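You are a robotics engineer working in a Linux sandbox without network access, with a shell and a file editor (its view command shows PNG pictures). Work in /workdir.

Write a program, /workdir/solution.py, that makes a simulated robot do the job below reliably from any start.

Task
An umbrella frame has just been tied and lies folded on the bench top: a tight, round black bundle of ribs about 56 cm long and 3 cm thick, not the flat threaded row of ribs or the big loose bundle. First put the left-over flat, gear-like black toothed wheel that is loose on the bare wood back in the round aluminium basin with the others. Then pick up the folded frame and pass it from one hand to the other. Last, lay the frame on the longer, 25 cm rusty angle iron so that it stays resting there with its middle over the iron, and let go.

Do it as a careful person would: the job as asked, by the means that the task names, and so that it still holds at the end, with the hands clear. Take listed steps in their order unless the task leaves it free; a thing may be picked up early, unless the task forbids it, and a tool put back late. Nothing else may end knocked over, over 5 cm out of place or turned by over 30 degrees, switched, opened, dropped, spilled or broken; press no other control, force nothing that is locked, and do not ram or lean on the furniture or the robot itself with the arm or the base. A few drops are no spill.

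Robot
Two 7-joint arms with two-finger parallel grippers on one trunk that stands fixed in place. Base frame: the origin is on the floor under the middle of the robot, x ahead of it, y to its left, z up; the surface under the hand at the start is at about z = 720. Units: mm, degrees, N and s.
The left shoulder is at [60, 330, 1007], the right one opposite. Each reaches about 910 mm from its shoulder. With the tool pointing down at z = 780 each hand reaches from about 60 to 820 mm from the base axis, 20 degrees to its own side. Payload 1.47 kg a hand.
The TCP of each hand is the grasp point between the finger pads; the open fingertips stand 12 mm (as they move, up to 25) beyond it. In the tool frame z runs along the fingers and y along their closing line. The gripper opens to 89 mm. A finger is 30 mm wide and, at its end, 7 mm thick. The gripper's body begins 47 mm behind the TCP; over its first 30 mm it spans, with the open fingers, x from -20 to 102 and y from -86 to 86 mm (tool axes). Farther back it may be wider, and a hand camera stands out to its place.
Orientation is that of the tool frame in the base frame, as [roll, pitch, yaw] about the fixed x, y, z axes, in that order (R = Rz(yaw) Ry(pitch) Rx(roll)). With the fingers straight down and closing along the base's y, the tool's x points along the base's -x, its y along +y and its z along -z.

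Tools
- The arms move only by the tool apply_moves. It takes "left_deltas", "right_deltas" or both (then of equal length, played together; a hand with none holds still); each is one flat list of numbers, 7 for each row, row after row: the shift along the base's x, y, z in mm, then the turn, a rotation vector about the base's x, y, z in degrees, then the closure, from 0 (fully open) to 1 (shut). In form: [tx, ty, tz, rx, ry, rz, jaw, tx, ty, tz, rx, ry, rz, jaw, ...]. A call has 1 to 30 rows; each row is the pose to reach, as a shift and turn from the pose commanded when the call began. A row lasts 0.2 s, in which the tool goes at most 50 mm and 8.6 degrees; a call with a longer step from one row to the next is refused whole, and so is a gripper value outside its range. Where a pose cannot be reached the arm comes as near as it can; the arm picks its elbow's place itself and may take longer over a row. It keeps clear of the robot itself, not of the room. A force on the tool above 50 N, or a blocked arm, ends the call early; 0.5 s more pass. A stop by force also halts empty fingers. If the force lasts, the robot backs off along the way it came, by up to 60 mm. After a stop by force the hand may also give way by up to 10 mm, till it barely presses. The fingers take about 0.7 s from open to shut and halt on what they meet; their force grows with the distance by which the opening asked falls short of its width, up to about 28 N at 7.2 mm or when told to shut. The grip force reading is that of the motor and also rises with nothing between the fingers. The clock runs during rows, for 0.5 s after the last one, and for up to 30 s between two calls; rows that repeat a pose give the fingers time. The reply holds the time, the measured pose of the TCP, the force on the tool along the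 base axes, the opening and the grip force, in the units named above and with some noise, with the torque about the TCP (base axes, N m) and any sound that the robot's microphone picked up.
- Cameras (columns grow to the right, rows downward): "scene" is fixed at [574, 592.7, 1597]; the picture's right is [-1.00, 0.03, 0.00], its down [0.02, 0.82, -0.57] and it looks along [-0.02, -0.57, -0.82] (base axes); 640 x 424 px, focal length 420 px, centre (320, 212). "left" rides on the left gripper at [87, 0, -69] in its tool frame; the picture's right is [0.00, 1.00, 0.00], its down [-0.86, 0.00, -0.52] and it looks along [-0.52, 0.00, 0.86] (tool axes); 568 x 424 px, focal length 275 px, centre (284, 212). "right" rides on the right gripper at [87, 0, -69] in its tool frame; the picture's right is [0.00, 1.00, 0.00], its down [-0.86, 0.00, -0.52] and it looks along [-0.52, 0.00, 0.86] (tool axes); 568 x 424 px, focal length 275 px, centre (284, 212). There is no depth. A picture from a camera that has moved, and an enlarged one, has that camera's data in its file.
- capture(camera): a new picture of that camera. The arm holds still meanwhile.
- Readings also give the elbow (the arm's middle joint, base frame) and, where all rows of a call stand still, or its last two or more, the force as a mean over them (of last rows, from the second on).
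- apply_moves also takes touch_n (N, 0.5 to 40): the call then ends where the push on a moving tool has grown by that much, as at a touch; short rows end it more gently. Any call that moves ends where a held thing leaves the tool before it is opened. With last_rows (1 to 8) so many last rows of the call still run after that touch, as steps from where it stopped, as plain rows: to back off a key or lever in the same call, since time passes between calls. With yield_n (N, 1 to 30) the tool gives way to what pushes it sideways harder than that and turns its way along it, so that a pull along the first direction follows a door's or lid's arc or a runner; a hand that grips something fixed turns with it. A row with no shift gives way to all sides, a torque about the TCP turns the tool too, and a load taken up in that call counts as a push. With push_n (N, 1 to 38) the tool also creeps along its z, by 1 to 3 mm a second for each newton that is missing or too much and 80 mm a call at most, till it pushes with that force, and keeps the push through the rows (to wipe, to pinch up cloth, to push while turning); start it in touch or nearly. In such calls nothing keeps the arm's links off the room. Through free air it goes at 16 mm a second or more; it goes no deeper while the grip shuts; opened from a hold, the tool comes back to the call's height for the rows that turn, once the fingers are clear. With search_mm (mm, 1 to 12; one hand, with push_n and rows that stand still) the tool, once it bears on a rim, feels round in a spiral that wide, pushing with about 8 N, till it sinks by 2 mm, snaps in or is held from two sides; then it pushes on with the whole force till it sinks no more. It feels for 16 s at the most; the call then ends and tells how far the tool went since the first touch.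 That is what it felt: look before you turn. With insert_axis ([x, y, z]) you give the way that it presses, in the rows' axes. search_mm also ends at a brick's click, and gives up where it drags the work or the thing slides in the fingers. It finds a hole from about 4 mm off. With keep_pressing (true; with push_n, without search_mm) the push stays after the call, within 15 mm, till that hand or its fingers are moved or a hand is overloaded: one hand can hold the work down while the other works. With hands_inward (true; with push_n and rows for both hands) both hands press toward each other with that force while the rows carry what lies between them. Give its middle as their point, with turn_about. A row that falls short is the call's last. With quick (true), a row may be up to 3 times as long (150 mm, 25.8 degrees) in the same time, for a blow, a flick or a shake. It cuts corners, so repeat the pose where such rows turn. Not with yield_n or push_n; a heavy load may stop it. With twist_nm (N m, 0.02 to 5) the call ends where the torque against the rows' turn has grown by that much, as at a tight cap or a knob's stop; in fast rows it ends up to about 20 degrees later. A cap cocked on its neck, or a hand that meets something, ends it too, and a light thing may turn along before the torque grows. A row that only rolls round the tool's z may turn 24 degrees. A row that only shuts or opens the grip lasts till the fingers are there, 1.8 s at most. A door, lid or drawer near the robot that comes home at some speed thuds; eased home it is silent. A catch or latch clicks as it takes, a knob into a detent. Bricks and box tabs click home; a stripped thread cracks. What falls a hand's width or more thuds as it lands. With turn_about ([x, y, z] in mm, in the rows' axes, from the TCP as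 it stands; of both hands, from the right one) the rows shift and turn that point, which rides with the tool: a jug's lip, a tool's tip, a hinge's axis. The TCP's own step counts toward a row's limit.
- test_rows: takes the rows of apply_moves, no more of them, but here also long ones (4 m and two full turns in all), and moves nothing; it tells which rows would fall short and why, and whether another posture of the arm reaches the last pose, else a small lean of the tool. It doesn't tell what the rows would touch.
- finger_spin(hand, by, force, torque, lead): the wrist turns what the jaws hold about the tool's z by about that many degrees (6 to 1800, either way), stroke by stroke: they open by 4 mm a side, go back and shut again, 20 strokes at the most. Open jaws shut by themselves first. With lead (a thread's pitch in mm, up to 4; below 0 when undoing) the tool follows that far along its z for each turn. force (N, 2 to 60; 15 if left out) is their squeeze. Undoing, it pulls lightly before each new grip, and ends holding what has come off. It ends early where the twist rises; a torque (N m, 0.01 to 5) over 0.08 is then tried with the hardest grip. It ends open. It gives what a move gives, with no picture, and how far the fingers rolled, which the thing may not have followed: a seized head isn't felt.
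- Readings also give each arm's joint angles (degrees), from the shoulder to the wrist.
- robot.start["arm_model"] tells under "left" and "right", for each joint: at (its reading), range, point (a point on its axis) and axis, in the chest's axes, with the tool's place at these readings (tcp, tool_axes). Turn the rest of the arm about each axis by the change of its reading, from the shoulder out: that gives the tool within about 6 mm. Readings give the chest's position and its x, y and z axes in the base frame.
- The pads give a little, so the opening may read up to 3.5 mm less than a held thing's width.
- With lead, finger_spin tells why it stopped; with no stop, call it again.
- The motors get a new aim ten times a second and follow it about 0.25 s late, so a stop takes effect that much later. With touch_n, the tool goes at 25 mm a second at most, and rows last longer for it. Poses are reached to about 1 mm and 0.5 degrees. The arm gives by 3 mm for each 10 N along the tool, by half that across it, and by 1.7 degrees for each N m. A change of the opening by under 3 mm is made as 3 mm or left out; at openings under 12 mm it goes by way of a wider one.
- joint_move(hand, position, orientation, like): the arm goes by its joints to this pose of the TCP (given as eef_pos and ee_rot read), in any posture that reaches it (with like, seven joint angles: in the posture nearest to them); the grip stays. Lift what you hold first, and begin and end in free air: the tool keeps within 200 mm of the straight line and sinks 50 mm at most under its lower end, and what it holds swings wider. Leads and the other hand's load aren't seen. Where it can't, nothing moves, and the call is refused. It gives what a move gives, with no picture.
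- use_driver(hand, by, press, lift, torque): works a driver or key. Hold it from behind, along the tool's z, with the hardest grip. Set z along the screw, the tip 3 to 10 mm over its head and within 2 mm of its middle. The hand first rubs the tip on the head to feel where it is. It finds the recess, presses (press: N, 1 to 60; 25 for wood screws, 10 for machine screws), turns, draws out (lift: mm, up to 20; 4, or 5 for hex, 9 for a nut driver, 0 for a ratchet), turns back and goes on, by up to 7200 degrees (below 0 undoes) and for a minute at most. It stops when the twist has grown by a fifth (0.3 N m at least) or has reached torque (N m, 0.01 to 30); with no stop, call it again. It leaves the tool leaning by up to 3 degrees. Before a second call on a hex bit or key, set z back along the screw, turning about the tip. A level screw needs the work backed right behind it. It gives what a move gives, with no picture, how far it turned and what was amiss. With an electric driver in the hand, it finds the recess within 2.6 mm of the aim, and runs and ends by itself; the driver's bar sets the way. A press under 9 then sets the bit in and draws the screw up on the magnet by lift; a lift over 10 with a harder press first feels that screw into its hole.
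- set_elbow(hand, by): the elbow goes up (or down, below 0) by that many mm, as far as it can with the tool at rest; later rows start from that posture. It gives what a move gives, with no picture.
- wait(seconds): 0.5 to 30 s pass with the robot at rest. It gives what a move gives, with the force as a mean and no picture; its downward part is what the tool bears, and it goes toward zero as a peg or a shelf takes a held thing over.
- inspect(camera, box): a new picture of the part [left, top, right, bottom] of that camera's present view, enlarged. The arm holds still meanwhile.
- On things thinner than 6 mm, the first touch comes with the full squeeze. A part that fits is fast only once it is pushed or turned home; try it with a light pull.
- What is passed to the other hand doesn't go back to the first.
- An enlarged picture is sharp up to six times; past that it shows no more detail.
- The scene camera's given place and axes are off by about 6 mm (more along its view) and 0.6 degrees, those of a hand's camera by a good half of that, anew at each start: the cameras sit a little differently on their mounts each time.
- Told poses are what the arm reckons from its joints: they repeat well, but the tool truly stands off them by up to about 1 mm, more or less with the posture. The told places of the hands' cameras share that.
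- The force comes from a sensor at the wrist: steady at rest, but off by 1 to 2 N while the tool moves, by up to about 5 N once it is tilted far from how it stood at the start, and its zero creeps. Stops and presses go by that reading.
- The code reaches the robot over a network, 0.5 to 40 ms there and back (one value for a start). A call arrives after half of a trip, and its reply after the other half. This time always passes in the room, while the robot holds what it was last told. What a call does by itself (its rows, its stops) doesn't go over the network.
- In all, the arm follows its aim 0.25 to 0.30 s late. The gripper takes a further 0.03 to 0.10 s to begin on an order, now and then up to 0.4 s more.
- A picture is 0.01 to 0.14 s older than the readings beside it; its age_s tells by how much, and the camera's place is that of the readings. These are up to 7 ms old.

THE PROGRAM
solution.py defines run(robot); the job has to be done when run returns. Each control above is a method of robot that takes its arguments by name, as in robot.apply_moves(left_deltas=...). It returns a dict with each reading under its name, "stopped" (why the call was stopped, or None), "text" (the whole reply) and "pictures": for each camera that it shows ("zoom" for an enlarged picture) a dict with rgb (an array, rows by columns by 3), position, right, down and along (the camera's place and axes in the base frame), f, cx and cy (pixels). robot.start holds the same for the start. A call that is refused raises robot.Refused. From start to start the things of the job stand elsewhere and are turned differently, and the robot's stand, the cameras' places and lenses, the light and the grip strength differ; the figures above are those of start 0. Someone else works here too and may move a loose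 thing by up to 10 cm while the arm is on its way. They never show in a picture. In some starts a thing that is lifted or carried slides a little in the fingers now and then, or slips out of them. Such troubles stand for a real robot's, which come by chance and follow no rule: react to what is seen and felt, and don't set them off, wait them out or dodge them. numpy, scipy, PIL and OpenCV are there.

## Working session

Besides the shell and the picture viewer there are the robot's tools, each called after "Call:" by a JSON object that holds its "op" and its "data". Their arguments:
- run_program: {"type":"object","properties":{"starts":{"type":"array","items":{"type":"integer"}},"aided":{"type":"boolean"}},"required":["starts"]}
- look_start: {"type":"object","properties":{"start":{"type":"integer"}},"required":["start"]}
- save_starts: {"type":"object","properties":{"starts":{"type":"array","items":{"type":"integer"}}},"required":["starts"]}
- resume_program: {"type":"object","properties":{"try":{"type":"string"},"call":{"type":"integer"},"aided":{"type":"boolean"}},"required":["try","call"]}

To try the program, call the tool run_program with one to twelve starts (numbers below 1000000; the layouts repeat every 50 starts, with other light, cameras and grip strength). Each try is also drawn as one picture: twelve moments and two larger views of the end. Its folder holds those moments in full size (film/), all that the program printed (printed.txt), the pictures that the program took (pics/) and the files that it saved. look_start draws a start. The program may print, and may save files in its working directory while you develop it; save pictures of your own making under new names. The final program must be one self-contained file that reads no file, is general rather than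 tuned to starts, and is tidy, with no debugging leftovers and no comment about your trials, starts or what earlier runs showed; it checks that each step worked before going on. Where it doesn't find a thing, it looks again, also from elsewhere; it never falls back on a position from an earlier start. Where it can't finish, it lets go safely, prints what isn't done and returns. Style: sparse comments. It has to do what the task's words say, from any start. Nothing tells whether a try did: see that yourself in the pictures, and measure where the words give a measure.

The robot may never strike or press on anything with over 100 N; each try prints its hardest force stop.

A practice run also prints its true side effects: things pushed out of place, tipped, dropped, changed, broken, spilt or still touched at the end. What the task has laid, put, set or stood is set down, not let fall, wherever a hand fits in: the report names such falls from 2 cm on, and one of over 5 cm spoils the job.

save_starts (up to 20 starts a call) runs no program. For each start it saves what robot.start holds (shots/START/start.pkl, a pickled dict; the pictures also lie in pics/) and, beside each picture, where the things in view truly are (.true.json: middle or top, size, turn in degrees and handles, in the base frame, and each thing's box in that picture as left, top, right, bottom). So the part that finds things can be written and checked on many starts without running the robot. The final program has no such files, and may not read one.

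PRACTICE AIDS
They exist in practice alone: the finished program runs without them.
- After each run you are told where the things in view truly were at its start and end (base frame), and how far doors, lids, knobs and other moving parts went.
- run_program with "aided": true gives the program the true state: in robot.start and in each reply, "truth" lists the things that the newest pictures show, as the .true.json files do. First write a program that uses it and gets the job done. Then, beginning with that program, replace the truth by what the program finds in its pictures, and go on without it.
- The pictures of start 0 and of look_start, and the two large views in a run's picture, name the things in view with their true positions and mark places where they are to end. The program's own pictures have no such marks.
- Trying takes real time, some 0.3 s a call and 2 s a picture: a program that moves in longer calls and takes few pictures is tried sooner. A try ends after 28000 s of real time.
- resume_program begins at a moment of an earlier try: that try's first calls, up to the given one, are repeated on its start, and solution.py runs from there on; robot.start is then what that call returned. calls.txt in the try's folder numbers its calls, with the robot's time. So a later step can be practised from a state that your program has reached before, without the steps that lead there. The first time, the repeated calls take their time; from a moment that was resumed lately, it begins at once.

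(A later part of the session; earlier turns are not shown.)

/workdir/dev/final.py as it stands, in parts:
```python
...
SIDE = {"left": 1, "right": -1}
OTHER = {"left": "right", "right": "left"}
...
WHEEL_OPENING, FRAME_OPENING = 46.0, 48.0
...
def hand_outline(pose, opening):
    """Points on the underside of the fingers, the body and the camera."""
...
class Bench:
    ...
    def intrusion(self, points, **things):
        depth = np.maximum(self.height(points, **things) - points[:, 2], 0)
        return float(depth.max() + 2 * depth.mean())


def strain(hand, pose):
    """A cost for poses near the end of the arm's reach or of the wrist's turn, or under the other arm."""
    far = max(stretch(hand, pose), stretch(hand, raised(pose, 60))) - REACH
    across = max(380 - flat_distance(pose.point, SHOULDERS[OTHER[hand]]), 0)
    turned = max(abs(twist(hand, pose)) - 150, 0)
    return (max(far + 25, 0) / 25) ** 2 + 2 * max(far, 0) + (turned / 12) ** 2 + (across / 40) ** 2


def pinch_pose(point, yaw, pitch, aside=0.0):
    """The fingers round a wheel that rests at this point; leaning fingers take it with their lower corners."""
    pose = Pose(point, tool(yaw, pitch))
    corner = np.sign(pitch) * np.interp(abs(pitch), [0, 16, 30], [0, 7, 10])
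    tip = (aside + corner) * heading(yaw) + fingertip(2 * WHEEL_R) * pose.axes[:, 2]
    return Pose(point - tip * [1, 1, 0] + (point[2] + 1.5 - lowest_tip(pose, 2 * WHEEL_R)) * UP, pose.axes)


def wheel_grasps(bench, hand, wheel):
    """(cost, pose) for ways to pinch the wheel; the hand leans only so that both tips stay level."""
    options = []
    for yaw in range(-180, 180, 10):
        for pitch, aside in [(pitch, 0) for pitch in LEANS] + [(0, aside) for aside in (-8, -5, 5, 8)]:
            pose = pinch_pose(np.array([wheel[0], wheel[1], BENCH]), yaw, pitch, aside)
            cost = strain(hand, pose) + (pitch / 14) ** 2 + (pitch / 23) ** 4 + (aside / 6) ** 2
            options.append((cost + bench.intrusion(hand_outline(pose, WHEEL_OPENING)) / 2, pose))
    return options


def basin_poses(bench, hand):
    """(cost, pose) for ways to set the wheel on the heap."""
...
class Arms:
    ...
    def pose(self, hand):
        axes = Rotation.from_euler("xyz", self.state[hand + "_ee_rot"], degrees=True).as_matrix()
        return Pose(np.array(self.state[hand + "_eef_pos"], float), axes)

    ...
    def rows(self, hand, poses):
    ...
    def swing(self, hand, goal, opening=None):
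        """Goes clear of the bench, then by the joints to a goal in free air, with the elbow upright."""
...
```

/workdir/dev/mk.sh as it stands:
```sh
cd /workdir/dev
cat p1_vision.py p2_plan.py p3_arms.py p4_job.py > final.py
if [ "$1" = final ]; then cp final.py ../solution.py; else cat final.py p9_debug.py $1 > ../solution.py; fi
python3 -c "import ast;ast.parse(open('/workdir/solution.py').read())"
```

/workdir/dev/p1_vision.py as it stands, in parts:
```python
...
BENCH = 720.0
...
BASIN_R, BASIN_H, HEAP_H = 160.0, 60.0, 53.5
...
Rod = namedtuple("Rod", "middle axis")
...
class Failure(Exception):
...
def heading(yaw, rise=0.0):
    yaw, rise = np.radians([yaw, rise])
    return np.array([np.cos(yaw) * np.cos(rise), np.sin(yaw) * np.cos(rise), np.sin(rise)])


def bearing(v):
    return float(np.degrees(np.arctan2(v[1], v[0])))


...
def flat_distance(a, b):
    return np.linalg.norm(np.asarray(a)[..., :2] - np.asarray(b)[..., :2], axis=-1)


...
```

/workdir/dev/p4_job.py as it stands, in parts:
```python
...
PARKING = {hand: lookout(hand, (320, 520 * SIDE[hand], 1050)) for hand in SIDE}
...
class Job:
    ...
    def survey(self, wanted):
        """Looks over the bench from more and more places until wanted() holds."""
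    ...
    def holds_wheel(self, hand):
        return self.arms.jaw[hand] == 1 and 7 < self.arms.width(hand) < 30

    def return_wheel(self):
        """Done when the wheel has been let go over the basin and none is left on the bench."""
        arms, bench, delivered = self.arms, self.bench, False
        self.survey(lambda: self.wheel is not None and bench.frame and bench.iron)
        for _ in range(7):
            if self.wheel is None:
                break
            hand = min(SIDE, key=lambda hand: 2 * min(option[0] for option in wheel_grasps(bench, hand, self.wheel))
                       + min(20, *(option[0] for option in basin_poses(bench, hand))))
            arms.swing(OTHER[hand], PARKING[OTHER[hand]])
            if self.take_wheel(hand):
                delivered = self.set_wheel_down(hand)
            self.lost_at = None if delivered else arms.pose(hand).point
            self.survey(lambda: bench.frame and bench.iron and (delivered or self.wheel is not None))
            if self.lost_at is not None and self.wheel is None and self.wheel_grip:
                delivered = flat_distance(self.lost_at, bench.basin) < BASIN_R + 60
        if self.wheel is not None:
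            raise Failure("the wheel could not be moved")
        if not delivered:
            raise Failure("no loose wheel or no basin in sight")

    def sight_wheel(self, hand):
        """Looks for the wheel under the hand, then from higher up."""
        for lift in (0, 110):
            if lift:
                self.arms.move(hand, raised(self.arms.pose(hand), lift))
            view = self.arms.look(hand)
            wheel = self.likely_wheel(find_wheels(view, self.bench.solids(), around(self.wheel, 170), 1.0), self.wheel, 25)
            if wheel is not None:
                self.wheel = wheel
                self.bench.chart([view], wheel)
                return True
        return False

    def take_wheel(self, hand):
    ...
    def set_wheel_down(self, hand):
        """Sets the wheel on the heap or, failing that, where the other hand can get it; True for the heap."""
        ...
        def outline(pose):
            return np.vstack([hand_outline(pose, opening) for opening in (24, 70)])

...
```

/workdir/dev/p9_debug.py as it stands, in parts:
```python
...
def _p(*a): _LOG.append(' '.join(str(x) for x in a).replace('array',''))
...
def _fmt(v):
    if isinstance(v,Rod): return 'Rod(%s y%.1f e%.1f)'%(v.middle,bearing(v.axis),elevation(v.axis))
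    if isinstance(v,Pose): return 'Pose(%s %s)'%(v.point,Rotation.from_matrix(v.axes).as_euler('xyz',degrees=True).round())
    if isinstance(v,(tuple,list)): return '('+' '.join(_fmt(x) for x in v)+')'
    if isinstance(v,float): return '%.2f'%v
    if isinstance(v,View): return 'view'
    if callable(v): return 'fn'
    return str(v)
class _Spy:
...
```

View /workdir/runs/029_start109/film.png

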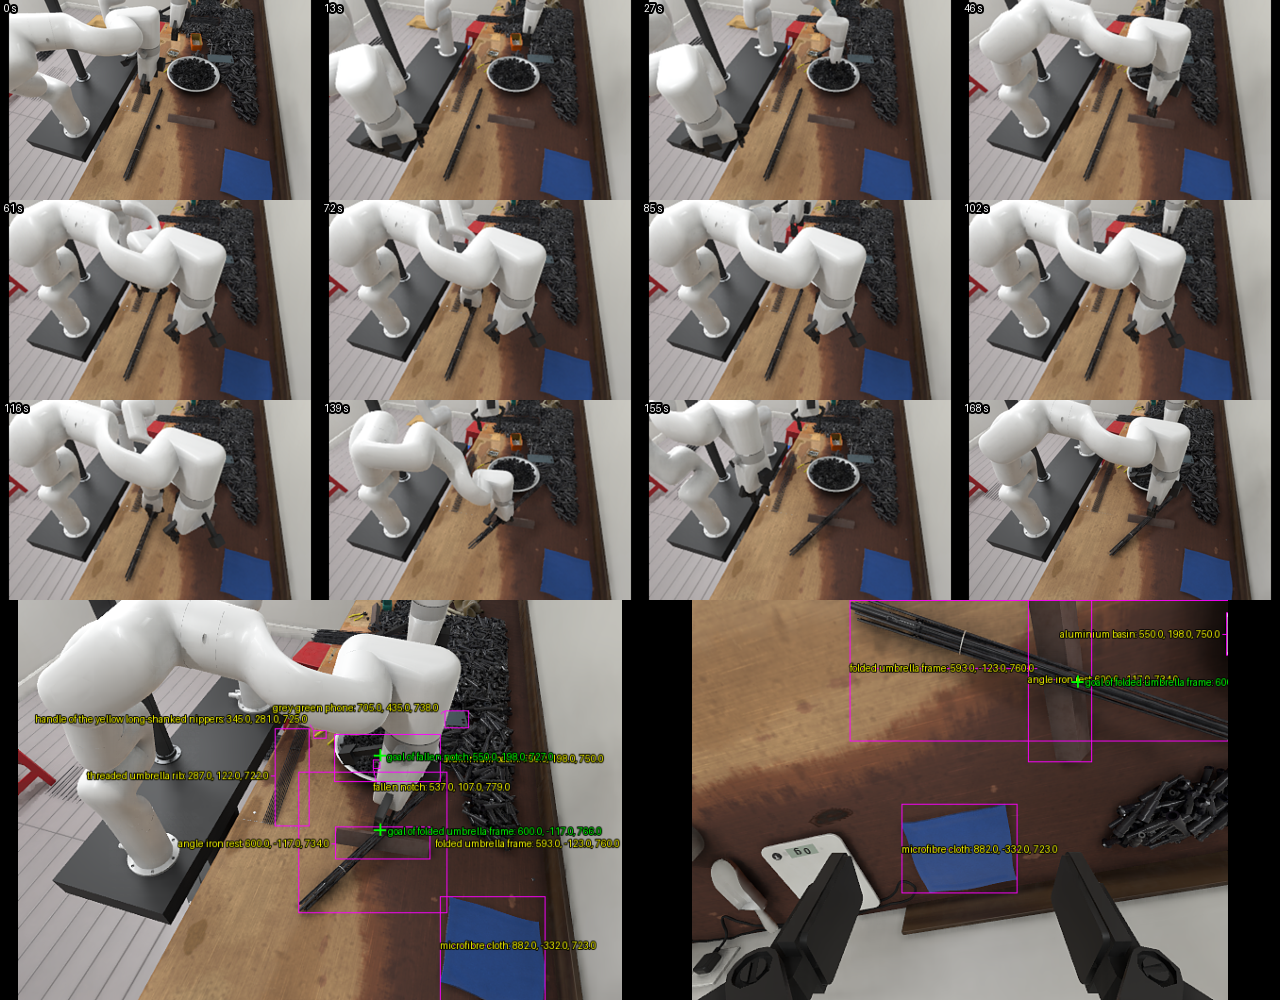

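```bash
cd /workdir/dev; cat > e_mix.py <<'E'
# dev only: drop the wheel on its way, and spoil what is believed about basin, frame and iron
import random
_real=_Spy.__getattr__
_D={'done':False,'seeded':False}
def _seed():
    if not _D['seeded']: _D['seeded']=True; random.seed(int(sum(_S.start['left_eef_pos'])*10)+SEED)
def _off(): _seed(); return heading(random.uniform(0,360))*random.uniform(55,100)
def _ga(s,name):
    f=_real(s,name)
    if name!='apply_moves': return f
    def call(**kw):
        key=[k for k in kw if k.endswith('_deltas')][0]; hand=key.split('_')[0]; rows=np.array(kw[key]).reshape(-1,7)
        if DROP and not _D['done'] and _J.grip is None and _J.holds_wheel(hand) and rows[0,6]==1 and len(rows)>10 and 'touch_n' not in kw:
            _seed(); _D['done']=True; m=max(2,int(len(rows)*random.uniform(.25,.75)))
            f(**{key:rows[:m].ravel().tolist()})
            f(**{key:[0,0,0,0,0,0,.6]*2})
            r=dict(f(**{key:[0,0,0,0,0,0,1]*4})); r['stopped']='INJECTED drop'
            _p('   INJECTED',hand,m,len(rows),r[hand+'_eef_pos'],r[hand+'_ee_rot']); return r
        return f(**kw)
    return call
_Spy.__getattr__=_ga
def _once(name,spoil,skip=0):
    f=getattr(Job,name); st={'n':0}
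    def g(self,*a):
        st['n']+=1
        if st['n']==skip+1: spoil(self.bench)
        return f(self,*a)
    setattr(Job,name,g)
def _sb(b): b.basin=b.basin+_off(); _p('   SPOILT basin',b.basin)
def _sf(b): b.frame=Rod(b.frame.middle+_off(),heading(bearing(b.frame.axis)+random.uniform(-8,8))); _p('   SPOILT frame',_fmt(b.frame))
def _si(b): b.iron=Rod(b.iron.middle+_off(),heading(bearing(b.iron.axis)+random.uniform(-15,15))); _p('   SPOILT iron',_fmt(b.iron))
SEED=0; DROP=True
_once('set_wheel_down',_sb,1 if DROP else 0); _once('take_frame',_sf); _once('lay_frame',_si)
E
sh mk.sh e_mix.py
```

```text
(no output)
```

Call:
{"op": "run_program", "data": {"starts": [100,102,105,107,115,119], "aided": true}}

```text
start 100: the program ran to its end; ended at 170 s after 108 calls; force stops 0; side effects: none; picture: runs/030_start100/film.png
truly, at the start (base frame, mm): fallen notch middle [771.0, -120.0, 726.0], turned -131.0 degrees; aluminium basin middle [650.0, 248.0, 750.0], turned -90.0 degrees; folded umbrella frame middle [490.0, -170.0, 733.0], turned -90.0 degrees; angle iron rest middle [675.0, -266.0, 734.0], turned 137.0 degrees; yellow long-shanked nippers middle [475.0, 326.0, 725.0], turned -107.0 degrees; threaded umbrella rib middle [387.0, 172.0, 722.0], turned 95.0 degrees; threaded umbrella rib middle [382.0, 171.0, 722.0], turned 95.0 degrees; threaded umbrella rib middle [377.0, 171.0, 722.0], turned 95.0 degrees; threaded umbrella rib middle [372.0, 171.0, 722.0], turned 95.0 degrees; handle of the yellow long-shanked nippers middle [445.0, 331.0, 725.0], turned to 15.0 degrees (shut 0.0, open 15.0); threaded umbrella rib middle [368.0, 170.0, 722.0], turned 95.0 degrees; threaded umbrella rib middle [363.0, 170.0, 722.0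], turned 95.0 degrees; threaded umbrella rib middle [358.0, 169.0, 722.0], turned 95.0 degrees; threaded umbrella rib middle [353.0, 169.0, 722.0], turned 95.0 degrees; stretcher middle [375.0, 315.0, 724.0], turned to -0.0 degrees (shut 0.0, open 165.0); stretcher middle [370.0, 315.0, 724.0], turned to -0.0 degrees (shut 0.0, open 165.0)
truly, at the end (base frame, mm): fallen notch middle [583.0, 244.0, 776.0], turned 1.0 degrees; aluminium basin middle [649.0, 277.0, 750.0], turned -89.0 degrees; folded umbrella frame middle [672.0, -278.0, 760.0], turned -126.0 degrees; angle iron rest middle [675.0, -266.0, 734.0], turned 137.0 degrees; yellow long-shanked nippers middle [475.0, 326.0, 725.0], turned -107.0 degrees; threaded umbrella rib middle [387.0, 172.0, 722.0], turned 95.0 degrees; threaded umbrella rib middle [382.0, 171.0, 722.0], turned 95.0 degrees; threaded umbrella rib middle [377.0, 171.0, 722.0], turned 95.0 degrees; threaded umbrella rib middle [372.0, 171.0, 722.0], turned 95.0 degrees; threaded umbrella rib middle [368.0, 170.0, 722.0], turned 95.0 degrees; threaded umbrella rib middle [363.0, 170.0, 722.0], turned 95.0 degrees; handle of the yellow long-shanked nippers middle [445.0, 331.0, 725.0], turned to 15.0 degrees (shut 0.0, open 15.0); threaded umbrella rib middle [358.0, 169.0, 722.0], turned 95.0 degrees; threaded umbrella rib middle [353.0, 169.0, 722.0], turned 95.0 degrees; stretcher middle [375.0, 315.0, 724.0], turned to -0.0 degrees (shut 0.0, open 165.0); stretcher middle [370.0, 315.0, 724.0], turned to -0.0 degrees (shut 0.0, open 165.0)
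truly, parts that move: handle of the yellow long-shanked nippers turns from 0 (shut) to 15 (open) degrees: 15 at the start, 15 to 15 on the way, 15 at the end; stretcher turns from 0 (shut) to 165 (open) degrees: -0 at the start, -0 to -0 on the way, -0 at the end; stretcher turns from 0 (shut) to 165 (open) degrees: -0 at the start, -0 to -0 on the way, -0 at the end; stretcher turns from 0 (shut) to 165 (open) degrees: -0 at the start, -0 to -0 on the way, -0 at the end; stretcher turns from 0 (shut) to 165 (open) degrees: -0 at the start, -0 to -0 on the way, -0 at the end; stretcher turns from 0 (shut) to 165 (open) degrees: -0 at the start, -0 to -0 on the way, -0 at the end; stretcher turns from 0 (shut) to 165 (open) degrees: -0 at the start, -0 to -0 on the way, -0 at the end; stretcher turns from 0 (shut) to 165 (open) degrees: -0 at the start, -0 to -0 on the way, -0 at the end
END across 10.8 along -6.0 z 760 skew 7 tilt 6 wheel r 74 z 776

start 102: the program ran to its end; ended at 152 s after 86 calls; force stops 0; side effects: none; picture: runs/030_start102/film.png
truly, at the start (base frame, mm): fallen notch middle [537.0, -46.0, 726.0], turned -7.0 degrees; aluminium basin middle [550.0, 298.0, 750.0], turned -90.0 degrees; folded umbrella frame middle [390.0, -120.0, 733.0], turned -90.0 degrees; angle iron rest middle [715.0, -230.0, 734.0], turned 102.0 degrees; yellow long-shanked nippers middle [375.0, 376.0, 725.0], turned -107.0 degrees; threaded umbrella rib middle [287.0, 222.0, 722.0], turned 95.0 degrees; threaded umbrella rib middle [282.0, 221.0, 722.0], turned 95.0 degrees; threaded umbrella rib middle [277.0, 221.0, 722.0], turned 95.0 degrees; threaded umbrella rib middle [272.0, 221.0, 722.0], turned 95.0 degrees; threaded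 umbrella rib middle [268.0, 220.0, 722.0], turned 95.0 degrees; handle of the yellow long-shanked nippers middle [345.0, 381.0, 725.0], turned to 15.0 degrees (shut 0.0, open 15.0); threaded umbrella rib middle [263.0, 220.0, 722.0], turned 95.0 degrees; threaded umbrella rib middle [258.0, 219.0, 722.0], turned 95.0 degrees; threaded umbrella rib middle [253.0, 219.0, 722.0], turned 95.0 degrees; clear rivet box middle [374.0, 514.0, 732.0], turned -98.0 degrees
truly, at the end (base frame, mm): fallen notch middle [537.0, 194.0, 781.0], turned -22.0 degrees; aluminium basin middle [550.0, 298.0, 750.0], turned -90.0 degrees; folded umbrella frame middle [702.0, -233.0, 760.0], turned -147.0 degrees; angle iron rest middle [715.0, -230.0, 734.0], turned 102.0 degrees; microfibre cloth middle [882.0, -232.0, 723.0], its own corners [[783.0, -129.0, 725.0], [778.0, -326.0, 723.0], [976.0, -332.0, 723.0], [981.0, -135.0, 724.0]], 100% lying open
truly, parts that move: handle of the yellow long-shanked nippers turns from 0 (shut) to 15 (open) degrees: 15 at the start, 15 to 15 on the way, 15 at the end; spare end of the tie wire of the set turns from -130 (shut) to 130 (open) degrees: 0 at the start, 0 to 0 on the way, 0 at the end; parts scale tare button slides from 0 (shut) to 2 (open) mm: -0 at the start, -0 to -0 on the way, -0 at the end; stretcher turns from 0 (shut) to 165 (open) degrees: -0 at the start, -0 to -0 on the way, -0 at the end; stretcher turns from 0 (shut) to 165 (open) degrees: -0 at the start, -0 to -0 on the way, -0 at the end; stretcher turns from 0 (shut) to 165 (open) degrees: -0 at the start, -0 to -0 on the way, -0 at the end; stretcher turns from 0 (shut) to 165 (open) degrees: -0 at the start, -0 to -0 on the way, -0 at the end; stretcher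 turns from 0 (shut) to 165 (open) degrees: -0 at the start, -0 to -0 on the way, -0 at the end
END across 13.3 along -0.2 z 760 skew 21 tilt 6 wheel r 105 z 781

start 105: the program ran to its end; ended at 162 s after 109 calls; force stops 0; side effects: none; picture: runs/030_start105/film.png
truly, at the start (base frame, mm): fallen notch middle [397.0, 40.0, 726.0], turned -94.0 degrees; aluminium basin middle [600.0, 248.0, 750.0], turned -90.0 degrees; folded umbrella frame middle [440.0, -170.0, 733.0], turned -90.0 degrees; angle iron rest middle [525.0, -173.0, 734.0], turned -86.0 degrees; threaded umbrella rib middle [337.0, 172.0, 722.0], turned 95.0 degrees; threaded umbrella rib middle [332.0, 171.0, 722.0], turned 95.0 degrees; threaded umbrella rib middle [327.0, 171.0, 722.0], turned 95.0 degrees; yellow long-shanked nippers middle [425.0, 326.0, 725.0], turned -107.0 degrees; threaded umbrella rib middle [322.0, 171.0, 722.0], turned 95.0 degrees; threaded umbrella rib middle [318.0, 170.0, 722.0], turned 95.0 degrees; threaded umbrella rib middle [313.0, 170.0, 722.0], turned 95.0 degrees; threaded umbrella rib middle [308.0, 169.0, 722.0], turned 95.0 degrees; handle of the yellow long-shanked nippers middle [395.0, 331.0, 725.0], turned to 15.0 degrees (shut 0.0, open 15.0); threaded umbrella rib middle [303.0, 169.0, 722.0], turned 95.0 degrees; stretcher middle [325.0, 315.0, 724.0], turned to -0.0 degrees (shut 0.0, open 165.0); stretcher middle [320.0, 315.0, 724.0], turned to -0.0 degrees (shut 0.0, open 165.0)
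truly, at the end (base frame, mm): fallen notch middle [518.0, 237.0, 780.0], turned -45.0 degrees; aluminium basin middle [600.0, 248.0, 750.0], turned -90.0 degrees; folded umbrella frame middle [534.0, -173.0, 760.0], turned 5.0 degrees; angle iron rest middle [525.0, -173.0, 734.0], turned -86.0 degrees; yellow long-shanked nippers middle [425.0, 326.0, 725.0], turned -107.0 degrees; threaded umbrella rib middle [337.0, 172.0, 722.0], turned 95.0 degrees; threaded umbrella rib middle [332.0, 171.0, 722.0], turned 95.0 degrees; handle of the yellow long-shanked nippers middle [395.0, 331.0, 725.0], turned to 15.0 degrees (shut 0.0, open 15.0); threaded umbrella rib middle [327.0, 171.0, 722.0], turned 95.0 degrees; threaded umbrella rib middle [322.0, 171.0, 722.0], turned 95.0 degrees; threaded umbrella rib middle [318.0, 170.0, 722.0], turned 95.0 degrees; threaded umbrella rib middle [313.0, 170.0, 722.0], turned 95.0 degrees; threaded umbrella rib middle [308.0, 169.0, 722.0], turned 95.0 degrees; threaded umbrella rib middle [303.0, 169.0, 722.0], turned 95.0 degrees
truly, parts that move: handle of the yellow long-shanked nippers turns from 0 (shut) to 15 (open) degrees: 15 at the start, 15 to 15 on the way, 15 at the end; stretcher turns from 0 (shut) to 165 (open) degrees: -0 at the start, -0 to -0 on the way, -0 at the end; stretcher turns from 0 (shut) to 165 (open) degrees: -0 at the start, -0 to -0 on the way, -0 at the end; stretcher turns from 0 (shut) to 165 (open) degrees: -0 at the start, -0 to -0 on the way, -0 at the end; stretcher turns from 0 (shut) to 165 (open) degrees: -0 at the start, -0 to -0 on the way, -0 at the end; spare end of the tie wire of the set turns from -130 (shut) to 130 (open) degrees: 0 at the start, 0 to 0 on the way, 0 at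 the end; tie wire of the set turns from -130 (shut) to 130 (open) degrees: -0 at the start, -0 to -0 on the way, -0 at the end; tie wire of the set turns from -130 (shut) to 130 (open) degrees: -0 at the start, -0 to -0 on the way, -0 at the end
END across 9.0 along 0.6 z 760 skew 1 tilt 6 wheel r 83 z 780

start 107: the program ran to its end; ended at 150 s after 86 calls; force stops 0; side effects: none; picture: runs/030_start107/film.png
truly, at the start (base frame, mm): fallen notch middle [448.0, 5.0, 726.0], turned -110.0 degrees; aluminium basin middle [650.0, 248.0, 750.0], turned -90.0 degrees; folded umbrella frame middle [490.0, -170.0, 733.0], turned -90.0 degrees; angle iron rest middle [702.0, -128.0, 734.0], turned 29.0 degrees; yellow long-shanked nippers middle [475.0, 326.0, 725.0], turned -107.0 degrees; handle of the yellow long-shanked nippers middle [445.0, 331.0, 725.0], turned to 15.0 degrees (shut 0.0, open 15.0); stretcher middle [375.0, 315.0, 724.0], turned to -0.0 degrees (shut 0.0, open 165.0); stretcher middle [370.0, 315.0, 724.0], turned to -0.0 degrees (shut 0.0, open 165.0); stretcher middle [365.0, 315.0, 724.0], turned to -0.0 degrees (shut 0.0, open 165.0); stretcher middle [360.0, 314.0, 724.0], turned to -0.0 degrees (shut 0.0, open 165.0); stretcher middle [355.0, 314.0, 724.0], turned to -0.0 degrees (shut 0.0, open 165.0); stretcher middle [350.0, 313.0, 724.0], turned to -0.0 degrees (shut 0.0, open 165.0); stretcher middle [346.0, 313.0, 724.0], turned to -0.0 degrees (shut 0.0, open 165.0); stretcher middle [341.0, 313.0, 724.0], turned to -0.0 degrees (shut 0.0, open 165.0); threaded umbrella rib middle [387.0, 172.0, 722.0], turned 95.0 degrees; threaded umbrella rib middle [382.0, 171.0, 722.0], turned 95.0 degrees
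truly, at the end (base frame, mm): fallen notch middle [575.0, 170.0, 781.0], turned -93.0 degrees; aluminium basin middle [650.0, 248.0, 750.0], turned -90.0 degrees; folded umbrella frame middle [701.0, -111.0, 759.0], turned -46.0 degrees; angle iron rest middle [702.0, -128.0, 734.0], turned 29.0 degrees; yellow long-shanked nippers middle [475.0, 326.0, 725.0], turned -107.0 degrees; threaded umbrella rib middle [387.0, 172.0, 722.0], turned 95.0 degrees; threaded umbrella rib middle [382.0, 171.0, 722.0], turned 95.0 degrees; threaded umbrella rib middle [377.0, 171.0, 722.0], turned 95.0 degrees; threaded umbrella rib middle [372.0, 171.0, 722.0], turned 95.0 degrees; threaded umbrella rib middle [368.0, 170.0, 722.0], turned 95.0 degrees; threaded umbrella rib middle [363.0, 170.0, 722.0], turned 95.0 degrees; handle of the yellow long-shanked nippers middle [445.0, 331.0, 725.0], turned to 15.0 degrees (shut 0.0, open 15.0); threaded umbrella rib middle [358.0, 169.0, 722.0], turned 95.0 degrees; threaded umbrella rib middle [353.0, 169.0, 722.0], turned 95.0 degrees
truly, parts that move: handle of the yellow long-shanked nippers turns from 0 (shut) to 15 (open) degrees: 15 at the start, 15 to 15 on the way, 15 at the end; stretcher turns from 0 (shut) to 165 (open) degrees: -0 at the start, -0 to -0 on the way, -0 at the end; stretcher turns from 0 (shut) to 165 (open) degrees: -0 at the start, -0 to -0 on the way, -0 at the end; stretcher turns from 0 (shut) to 165 (open) degrees: -0 at the start, -0 to -0 on the way, -0 at the end; stretcher turns from 0 (shut) to 165 (open) degrees: -0 at the start, -0 to -0 on the way, -0 at the end; stretcher turns from 0 (shut) to 165 (open) degrees: -0 at the start, -0 to -0 on the way, -0 at the end; stretcher turns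 from 0 (shut) to 165 (open) degrees: -0 at the start, -0 to -0 on the way, -0 at the end; stretcher turns from 0 (shut) to 165 (open) degrees: -0 at the start, -0 to -0 on the way, -0 at the end
END across 15.4 along 7.4 z 759 skew 15 tilt 6 wheel r 108 z 781

start 115: the program ran to its end; ended at 139 s after 83 calls; force stops 0; side effects: none; picture: runs/030_start115/film.png
truly, at the start (base frame, mm): fallen notch middle [403.0, 189.0, 726.0], turned -51.0 degrees; aluminium basin middle [600.0, 298.0, 750.0], turned -90.0 degrees; folded umbrella frame middle [440.0, -120.0, 733.0], turned -90.0 degrees; angle iron rest middle [663.0, -308.0, 734.0], turned 155.0 degrees; threaded umbrella rib middle [337.0, 222.0, 722.0], turned 95.0 degrees; threaded umbrella rib middle [332.0, 221.0, 722.0], turned 95.0 degrees; threaded umbrella rib middle [327.0, 221.0, 722.0], turned 95.0 degrees; threaded umbrella rib middle [322.0, 221.0, 722.0], turned 95.0 degrees; threaded umbrella rib middle [318.0, 220.0, 722.0], turned 95.0 degrees; threaded umbrella rib middle [313.0, 220.0, 722.0], turned 95.0 degrees; threaded umbrella rib middle [308.0, 219.0, 722.0], turned 95.0 degrees; threaded umbrella rib middle [303.0, 219.0, 722.0], turned 95.0 degrees; yellow long-shanked nippers middle [425.0, 376.0, 725.0], turned -107.0 degrees; handle of the yellow long-shanked nippers middle [395.0, 381.0, 725.0], turned to 15.0 degrees (shut 0.0, open 15.0); stretcher middle [325.0, 365.0, 724.0], turned to -0.0 degrees (shut 0.0, open 165.0); stretcher middle [320.0, 365.0, 724.0], turned to -0.0 degrees (shut 0.0, open 165.0)
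truly, at the end (base frame, mm): fallen notch middle [507.0, 250.0, 781.0], turned -44.0 degrees; aluminium basin middle [600.0, 298.0, 750.0], turned -90.0 degrees; folded umbrella frame middle [661.0, -318.0, 760.0], turned -110.0 degrees; angle iron rest middle [663.0, -308.0, 734.0], turned 155.0 degrees; handle of the yellow long-shanked nippers middle [395.0, 381.0, 725.0], turned to 15.0 degrees (shut 0.0, open 15.0)
truly, parts that move: handle of the yellow long-shanked nippers turns from 0 (shut) to 15 (open) degrees: 15 at the start, 15 to 15 on the way, 15 at the end; stretcher turns from 0 (shut) to 165 (open) degrees: -0 at the start, -0 to -0 on the way, -0 at the end; stretcher turns from 0 (shut) to 165 (open) degrees: -0 at the start, -0 to -0 on the way, -0 at the end; stretcher turns from 0 (shut) to 165 (open) degrees: -0 at the start, -0 to -0 on the way, -0 at the end; stretcher turns from 0 (shut) to 165 (open) degrees: -0 at the start, -0 to -0 on the way, -0 at the end; parts scale tare button slides from 0 (shut) to 2 (open) mm: -0 at the start, -0 to -0 on the way, -0 at the end; stretcher turns from 0 (shut) to 165 (open) degrees: -0 at the start, -0 to -0 on the way, -0 at the end; stretcher turns from 0 (shut) to 165 (open) degrees: -0 at the start, -0 to -0 on the way, -0 at the end
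END across 9.9 along -2.4 z 760 skew 5 tilt 6 wheel r 105 z 781

start 119: the program ran to its end; ended at 334 s after 201 calls; force stops 0; side effects: none; picture: runs/030_start119/film.png
truly, at the start (base frame, mm): fallen notch middle [529.0, -46.0, 726.0], turned -138.0 degrees; aluminium basin middle [550.0, 248.0, 750.0], turned -90.0 degrees; folded umbrella frame middle [390.0, -170.0, 733.0], turned -90.0 degrees; angle iron rest middle [313.0, -248.0, 734.0], turned 99.0 degrees; threaded umbrella rib middle [287.0, 172.0, 722.0], turned 95.0 degrees; threaded umbrella rib middle [282.0, 171.0, 722.0], turned 95.0 degrees; threaded umbrella rib middle [277.0, 171.0, 722.0], turned 95.0 degrees; yellow long-shanked nippers middle [375.0, 326.0, 725.0], turned -107.0 degrees; handle of the yellow long-shanked nippers middle [345.0, 331.0, 725.0], turned to 15.0 degrees (shut 0.0, open 15.0); stretcher middle [275.0, 315.0, 724.0], turned to -0.0 degrees (shut 0.0, open 165.0); stretcher middle [270.0, 315.0, 724.0], turned to -0.0 degrees (shut 0.0, open 165.0); stretcher middle [265.0, 315.0, 724.0], turned to -0.0 degrees (shut 0.0, open 165.0); stretcher middle [260.0, 314.0, 724.0], turned to -0.0 degrees (shut 0.0, open 165.0); stretcher middle [255.0, 314.0, 724.0], turned to -0.0 degrees (shut 0.0, open 165.0); stretcher middle [250.0, 313.0, 724.0], turned to -0.0 degrees (shut 0.0, open 165.0); stretcher middle [246.0, 313.0, 724.0], turned to -0.0 degrees (shut 0.0, open 165.0)
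truly, at the end (base frame, mm): aluminium basin middle [549.0, 251.0, 750.0], turned -90.0 degrees; folded umbrella frame middle [325.0, -260.0, 760.0], turned -133.0 degrees; angle iron rest middle [313.0, -248.0, 734.0], turned 99.0 degrees; yellow long-shanked nippers middle [375.0, 326.0, 725.0], turned -107.0 degrees; microfibre cloth middle [882.0, -282.0, 723.0], its own corners [[783.0, -179.0, 725.0], [778.0, -376.0, 723.0], [976.0, -382.0, 723.0], [981.0, -185.0, 724.0]], 100% lying open; handle of the yellow long-shanked nippers middle [345.0, 331.0, 725.0], turned to 15.0 degrees (shut 0.0, open 15.0)
truly, parts that move: handle of the yellow long-shanked nippers turns from 0 (shut) to 15 (open) degrees: 15 at the start, 15 to 15 on the way, 15 at the end; stretcher turns from 0 (shut) to 165 (open) degrees: -0 at the start, -0 to -0 on the way, -0 at the end; stretcher turns from 0 (shut) to 165 (open) degrees: -0 at the start, -0 to -0 on the way, -0 at the end; stretcher turns from 0 (shut) to 165 (open) degrees: -0 at the start, -0 to -0 on the way, -0 at the end; stretcher turns from 0 (shut) to 165 (open) degrees: -0 at the start, -0 to -0 on the way, -0 at the end; stretcher turns from 0 (shut) to 165 (open) degrees: -0 at the start, -0 to -0 on the way, -0 at the end; stretcher turns from 0 (shut) to 165 (open) degrees: -0 at the start, -0 to -0 on the way, -0 at the end; stretcher turns from 0 (shut) to 165 (open) degrees: -0 at the start, -0 to -0 on the way, -0 at the end
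END across -10.0 along -13.7 z 760 skew 38 tilt 7 wheel r 134 z 726
```

```bash
cd /workdir/dev; for s in 100 119; do echo == $s; sed -n '1,/take_frame/p' ../runs/030_start$s/log.txt | grep -v -E "hover|set_fingers \(left 89" | sed -e 's/frame Rod.*//' -e 's/the commanded pose is now the measured one//' | cut -c1-150 | sed -n '5,42p'; done; grep -h -E "INJ|SPOILT" ../runs/030_start1{02,05,07,15}/log.txt | cut -c1-100
```

```text
== 100
#16 t26 take_wheel (right) -> True 
#17 t26 choose (right fn) -> (4.22 Pose([587.7 185.1 803.1] [-180.   16. -170.])) 
   INJECTED right 11 20 [674.2, 42.4, 808.8] [-179.9, 16.1, -179.2]
#20 t32 set_wheel_down (right) -> False 
#23 t38 set_fingers (right 89) -> None 88.9
#30 t45 survey (fn) -> True (wheel [680.6  49.6 726.5] basin [652. 248. 780.] 
#31 t51 choose (left) -> (0.05 Pose([680.6  49.6 746.4] [180.   0. -90.])) 
#34 t56 sight_wheel (left) -> True (([683.8,  53.1, 726.5]), [682.0, 50.0, 726.0])
#37 t61 set_fingers (left 0) -> None 23.7
#38 t62 take_wheel (left) -> True 
   SPOILT basin [711.7 304.5 780. ]
#39 t62 choose (left fn) -> (0.00 Pose([711.7 304.5 799.9] [180.   0. -90.])) 
#44 t68 choose (left fn) -> (0.00 Pose([647.7 288.5 799.9] [180.   0. -90.])) 
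hollows [647.7 290.5 780. ] 158 ('60.5', ([-66.5, -44. ,  13.5])) median 62.8
#48 t71 choose (left) -> (60.538513 Pose([581.2 246.5 799.9] [-180.   -0.  -90.])) 
#51 t77 set_fingers (left 34) -> None 34.1
#54 t80 release (left) -> True [-66.3 -42.  851.6]
#54 t80 set_wheel_down (left) -> True 
#63 t89 survey (fn) -> True (wheel None basin [648. 280. 780.] 
   SPOILT 
#63 t89 choose (left) -> (0.00 Pose([448.3 -68.7 746.9] [180.   0.  86.])) 
#63 t89 choose (right) -> (2.31 Pose([ 600. -350. 1080.] [180.   0. -54.])) 
#68 t105 choose (left) -> (0.00 Pose([ 493.1 -101.8  746.9] [-180.    0.   90.])) 
#68 t105 choose (right) -> (1.16 Pose([ 300. -350. 1080.] [ 180.   10. -137.])) 
#75 t115 set_fingers (left 0) -> None 26.0
#75 t115 take_frame (left True) -> True (Rod([ 491.9 -171.1  732.5] y90.0 e-0.0) Rod([-69.   0.  15.] y180.0 e-0.0) ((490.00 -170.00 733.00) -90.00 0 
== 119
#14 t19 sight_wheel (left) -> True (([477. , -96.4, 726.5]), [479.0, -98.0, 726.0])
#17 t24 set_fingers (left 0) -> None 24.1
#18 t25 take_wheel (left) -> True 
#19 t25 choose (left fn) -> (0.00 Pose([548.  248.  799.9] [ 180.    0. -160.])) 
   INJECTED left 11 20 [514.1, 85.3, 827.5] [-179.7, -0.2, -169.1]
#22 t31 set_wheel_down (left) -> False 
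#40 t57 survey (fn) -> True (wheel [518.  115.  726.5] basin [548. 248. 780.] 
#41 t66 choose (left) -> (59.72 Pose([517.9 115.  749.6] [180. -16. 180.])) 
#46 t72 sight_wheel (left) -> False (([518. , 115. , 726.5]), [517.0, 121.0, 726.0])
#46 t72 take_wheel (left) -> False 
#63 t95 survey (fn) -> True (wheel [519.2 115.1 726.5] basin [548. 248. 780.] 
#64 t103 choose (left) -> (59.89 Pose([519.2 115.1 748.3] [180.  -8. 180.])) 
#69 t110 sight_wheel (left) -> False (([519.2, 115.1, 726.5]), [517.0, 121.0, 726.0])
#69 t110 take_wheel (left) -> False 
#86 t134 survey (fn) -> True (wheel [518.9 114.9 726.5] basin [548. 248. 780.] 
#87 t142 choose (left) -> (59.78 Pose([518.9 114.9 748.3] [180.  -8. 180.])) 
#92 t148 sight_wheel (left) -> False (([518.9, 114.9, 726.5]), [517.0, 121.0, 726.0])
#92 t148 take_wheel (left) -> False 
#109 t172 survey (fn) -> True (wheel [519.  115.2 726.5] basin [548. 248. 780.] 
#110 t180 choose (left) -> (59.92 Pose([519.  115.2 748.3] [180.  -8. 180.])) 
#115 t186 sight_wheel (left) -> False (([519. , 115.2, 726.5]), [517.0, 121.0, 726.0])
#115 t186 take_wheel (left) -> False 
#132 t210 survey (fn) -> True (wheel [519.2 115.7 726.5] basin [548. 252. 780.] 
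#133 t218 choose (left) -> (57.95 Pose([519.1 115.7 749.6] [180. -16. 180.])) 
#138 t224 sight_wheel (left) -> False (([519.2, 115.7, 726.5]), [517.0, 121.0, 726.0])
#138 t224 take_wheel (left) -> False 
#155 t246 survey (fn) -> False (wheel None basin [548. 252. 780.] 
   SPOILT 
#155 t246 choose (left) -> (0.00 Pose([ 435.  -164.7  746.9] [-180.    0.   91.])) 
#155 t246 choose (right) -> (2.03 Pose([ 300. -450. 1080.] [-180.   10. -122.])) 
#160 t265 choose (left) -> (0.00 Pose([ 395.2 -101.2  746.9] [180.   0.  90.])) 
#160 t265 choose (right) -> (1.92 Pose([ 550. -400. 1080.] [180.  10. -56.])) 
#167 t275 set_fingers (left 0) -> None 25.9
#167 t275 take_frame (left True) -> True (Rod([ 394.  -170.6  732.7] y89.3 e-0.0) Rod([-70.4  -0.   14.2] y-180.0 e-0.2) ((390.00 -170.00 733.00) -90.
   INJECTED left 12 18 [521.0, 182.8, 826.9] [-179.9, -0.1, -160.6]
   SPOILT frame Rod([395.2 -60.  732.8] y96.7 e0.0)
   SPOILT iron Rod([ 799.7 -240.   748. ] y96.7 e0.0)
   INJECTED left 8 18 [474.7, 117.0, 827.7] [179.9, 0.2, -172.6]
   SPOILT basin [542.7 184.2 780. ]
   SPOILT frame Rod([ 434.1 -230.   732.9] y97.5 e0.0)
   SPOILT iron Rod([ 603.4 -128.5  748. ] y104.0 e0.0)
   INJECTED left 13 19 [578.3, 165.1, 827.3] [-179.9, 0.2, -166.8]
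   SPOILT frame Rod([ 394.7 -152.7  731.3] y87.8 e0.0)
   SPOILT iron Rod([716.5 -47.4 748. ] y18.9 e0.0)
   INJECTED left 11 17 [507.4, 245.7, 827.0] [-179.9, -0.1, -163.9]
   SPOILT frame Rod([ 440.9 -196.6  733.3] y83.5 e0.0)
   SPOILT iron Rod([ 627.4 -217.8  748. ] y163.8 e0.0)
```

```bash
cd /workdir/runs; grep -l "left the tool" */log.txt; grep -h -B3 -A2 "left the tool" 016_start1/log.txt 012_start9/log.txt 009_start0/log.txt | sed -e 's/frame Rod.*//' -e 's/the commanded pose is now the measured one//' | cut -c1-190 | head -30; grep -h "stop stopped" */log.txt | grep -v "left the tool" | cut -c1-200 | head
```

```text
009_start9/log.txt
016_start1/log.txt
025_start58/log.txt
#15 t23 set_fingers (right 0) -> None 24.0
#16 t24 take_wheel (right) -> True 
#17 t24 choose (right fn) -> (1.45 Pose([533.1 213.6 803.3] [ 180.    8. -160.])) 
   #18 stop stopped in row 8 (right hand): the held thing left the tool;  [319.9, 520.1, 1050.3] [630.4, -15.6, 773.9] 88.8 0.0
#18 t26 set_wheel_down (right) -> False 
#21 t31 set_fingers (right 89) -> None 88.8
   #29 stop stopped in row 14 (left hand): the force on the tool changed by as much as was asked; the commanded pose now l [596.2, 248.3, 796.4] [380.1, -419.3, 1050.0] 23.9 88.7
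   #65 stop stopped in row 12 (right hand): the force on the tool changed by as much as was asked; the commanded pose now  [350.3, 0.3, 1080.6] [634.4, -343.8, 760.6] 88.7 25.6
```

```bash
cd /workdir/dev; python3 - <<'E'
s=open('p4_job.py').read()
a=s.index("    def return_wheel("); b=s.index("    def sight_wheel(")
s=s[:a]+'''    def return_wheel(self):
        """Done when the wheel has left the hand over the basin and none is seen on the bench."""
        arms, bench, delivered = self.arms, self.bench, False
        self.survey(lambda: self.wheel is not None and bench.frame and bench.iron)
        for _ in range(7):
            if self.wheel is None:
                break
            hand = min(SIDE, key=lambda hand: 2 * least_cost(wheel_grasps(bench, hand, self.wheel))
                       + min(20, least_cost(basin_poses(bench, hand))))
            arms.swing(OTHER[hand], PARKING[OTHER[hand]])
            taken = self.take_wheel(hand)
            placed = taken and self.set_wheel_down(hand)
            self.lost_at = None if placed else arms.pose(hand).point
            self.survey(lambda: bench.frame and bench.iron and (placed or self.wheel is not None))
            if taken:
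                delivered = placed or self.wheel is None and flat_distance(self.lost_at, bench.basin) < BASIN_R + 30
        if self.wheel is not None:
            raise Failure("the wheel could not be moved")
        if not delivered:
            raise Failure("no loose wheel or no basin in sight")

'''+s[b:]
open('p4_job.py','w').write(s)
s=open('p2_plan.py').read()
s=s.replace('''            cost = strain(hand, pose) + (pitch / 14) ** 2 + (pitch / 23) ** 4 + (aside / 6) ** 2
            options.append((cost + bench.intrusion(hand_outline(pose, WHEEL_OPENING)) / 2, pose))
''','''            outline = hand_outline(pose, WHEEL_OPENING)
            if (flat_distance(outline, bench.basin)[outline[:, 2] < BENCH + BASIN_H] > BASIN_R).all():
                cost = strain(hand, pose) + (pitch / 14) ** 2 + (pitch / 23) ** 4 + (aside / 6) ** 2
                options.append((cost + bench.intrusion(outline) / 2, pose))
''')
s=s.replace('''def pinch_pose(point''','''def least_cost(options):
    return min((option[0] for option in options), default=np.inf)


def pinch_pose(point''')
open('p2_plan.py','w').write(s)
E
sh mk.sh final; awk 'length>120{print FILENAME": "FNR": "$0}' p1_vision.py p2_plan.py p3_arms.py p4_job.py; python3 -m pyflakes final.py 2>&1 | head
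```

```text
p1_vision.py: 304:     bars = cv2.filter2D(cover.astype(np.float32), -1, np.float32([[-1] * 4 + [0] * 4 + [1] * 9 + [0] * 4 + [-1] * 4]) / 9)
p2_plan.py: 246:         if rod_distance(point, arm, flat_distance(shoulder, working) / 2) < 300 or (point - working)[1] * SIDE[hand] < 100:
p3_arms.py: 22:         view = View(picture, (*self.pose(camera), self.width(camera)) if camera in SIDE else None, self.wood.get(camera))
p3_arms.py: 138:                                                     orientation=orientation.tolist(), **{"like": angles} if angles else {}))
p4_job.py: 7: SURVEYS = [{"left": (360, 80, 1100), "right": (360, -340, 1100)}, {"left": (590, 150, 1050), "right": (610, -270, 1050)},
p4_job.py: 8:            {"left": (520, -30, 1050), "right": (560, -480, 1050)}, {"left": (400, 330, 1100), "right": (400, -110, 1100)}]
p4_job.py: 131:             wheel = self.likely_wheel(find_wheels(view, self.bench.solids(), around(self.wheel, 170), 1.0), self.wheel, 25)
p4_job.py: 180:             option = arrived and hollows and arms.choose(hand, release_poses(hand, arms.pose(hand), self.wheel_grip, hollows))
p4_job.py: 354:             option = arms.choose(hand, lay_options(bench, hand, self.grip), lambda option: self.carrying(hand, *laid(option, 35)))
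python3.13: No module named pyflakes
```

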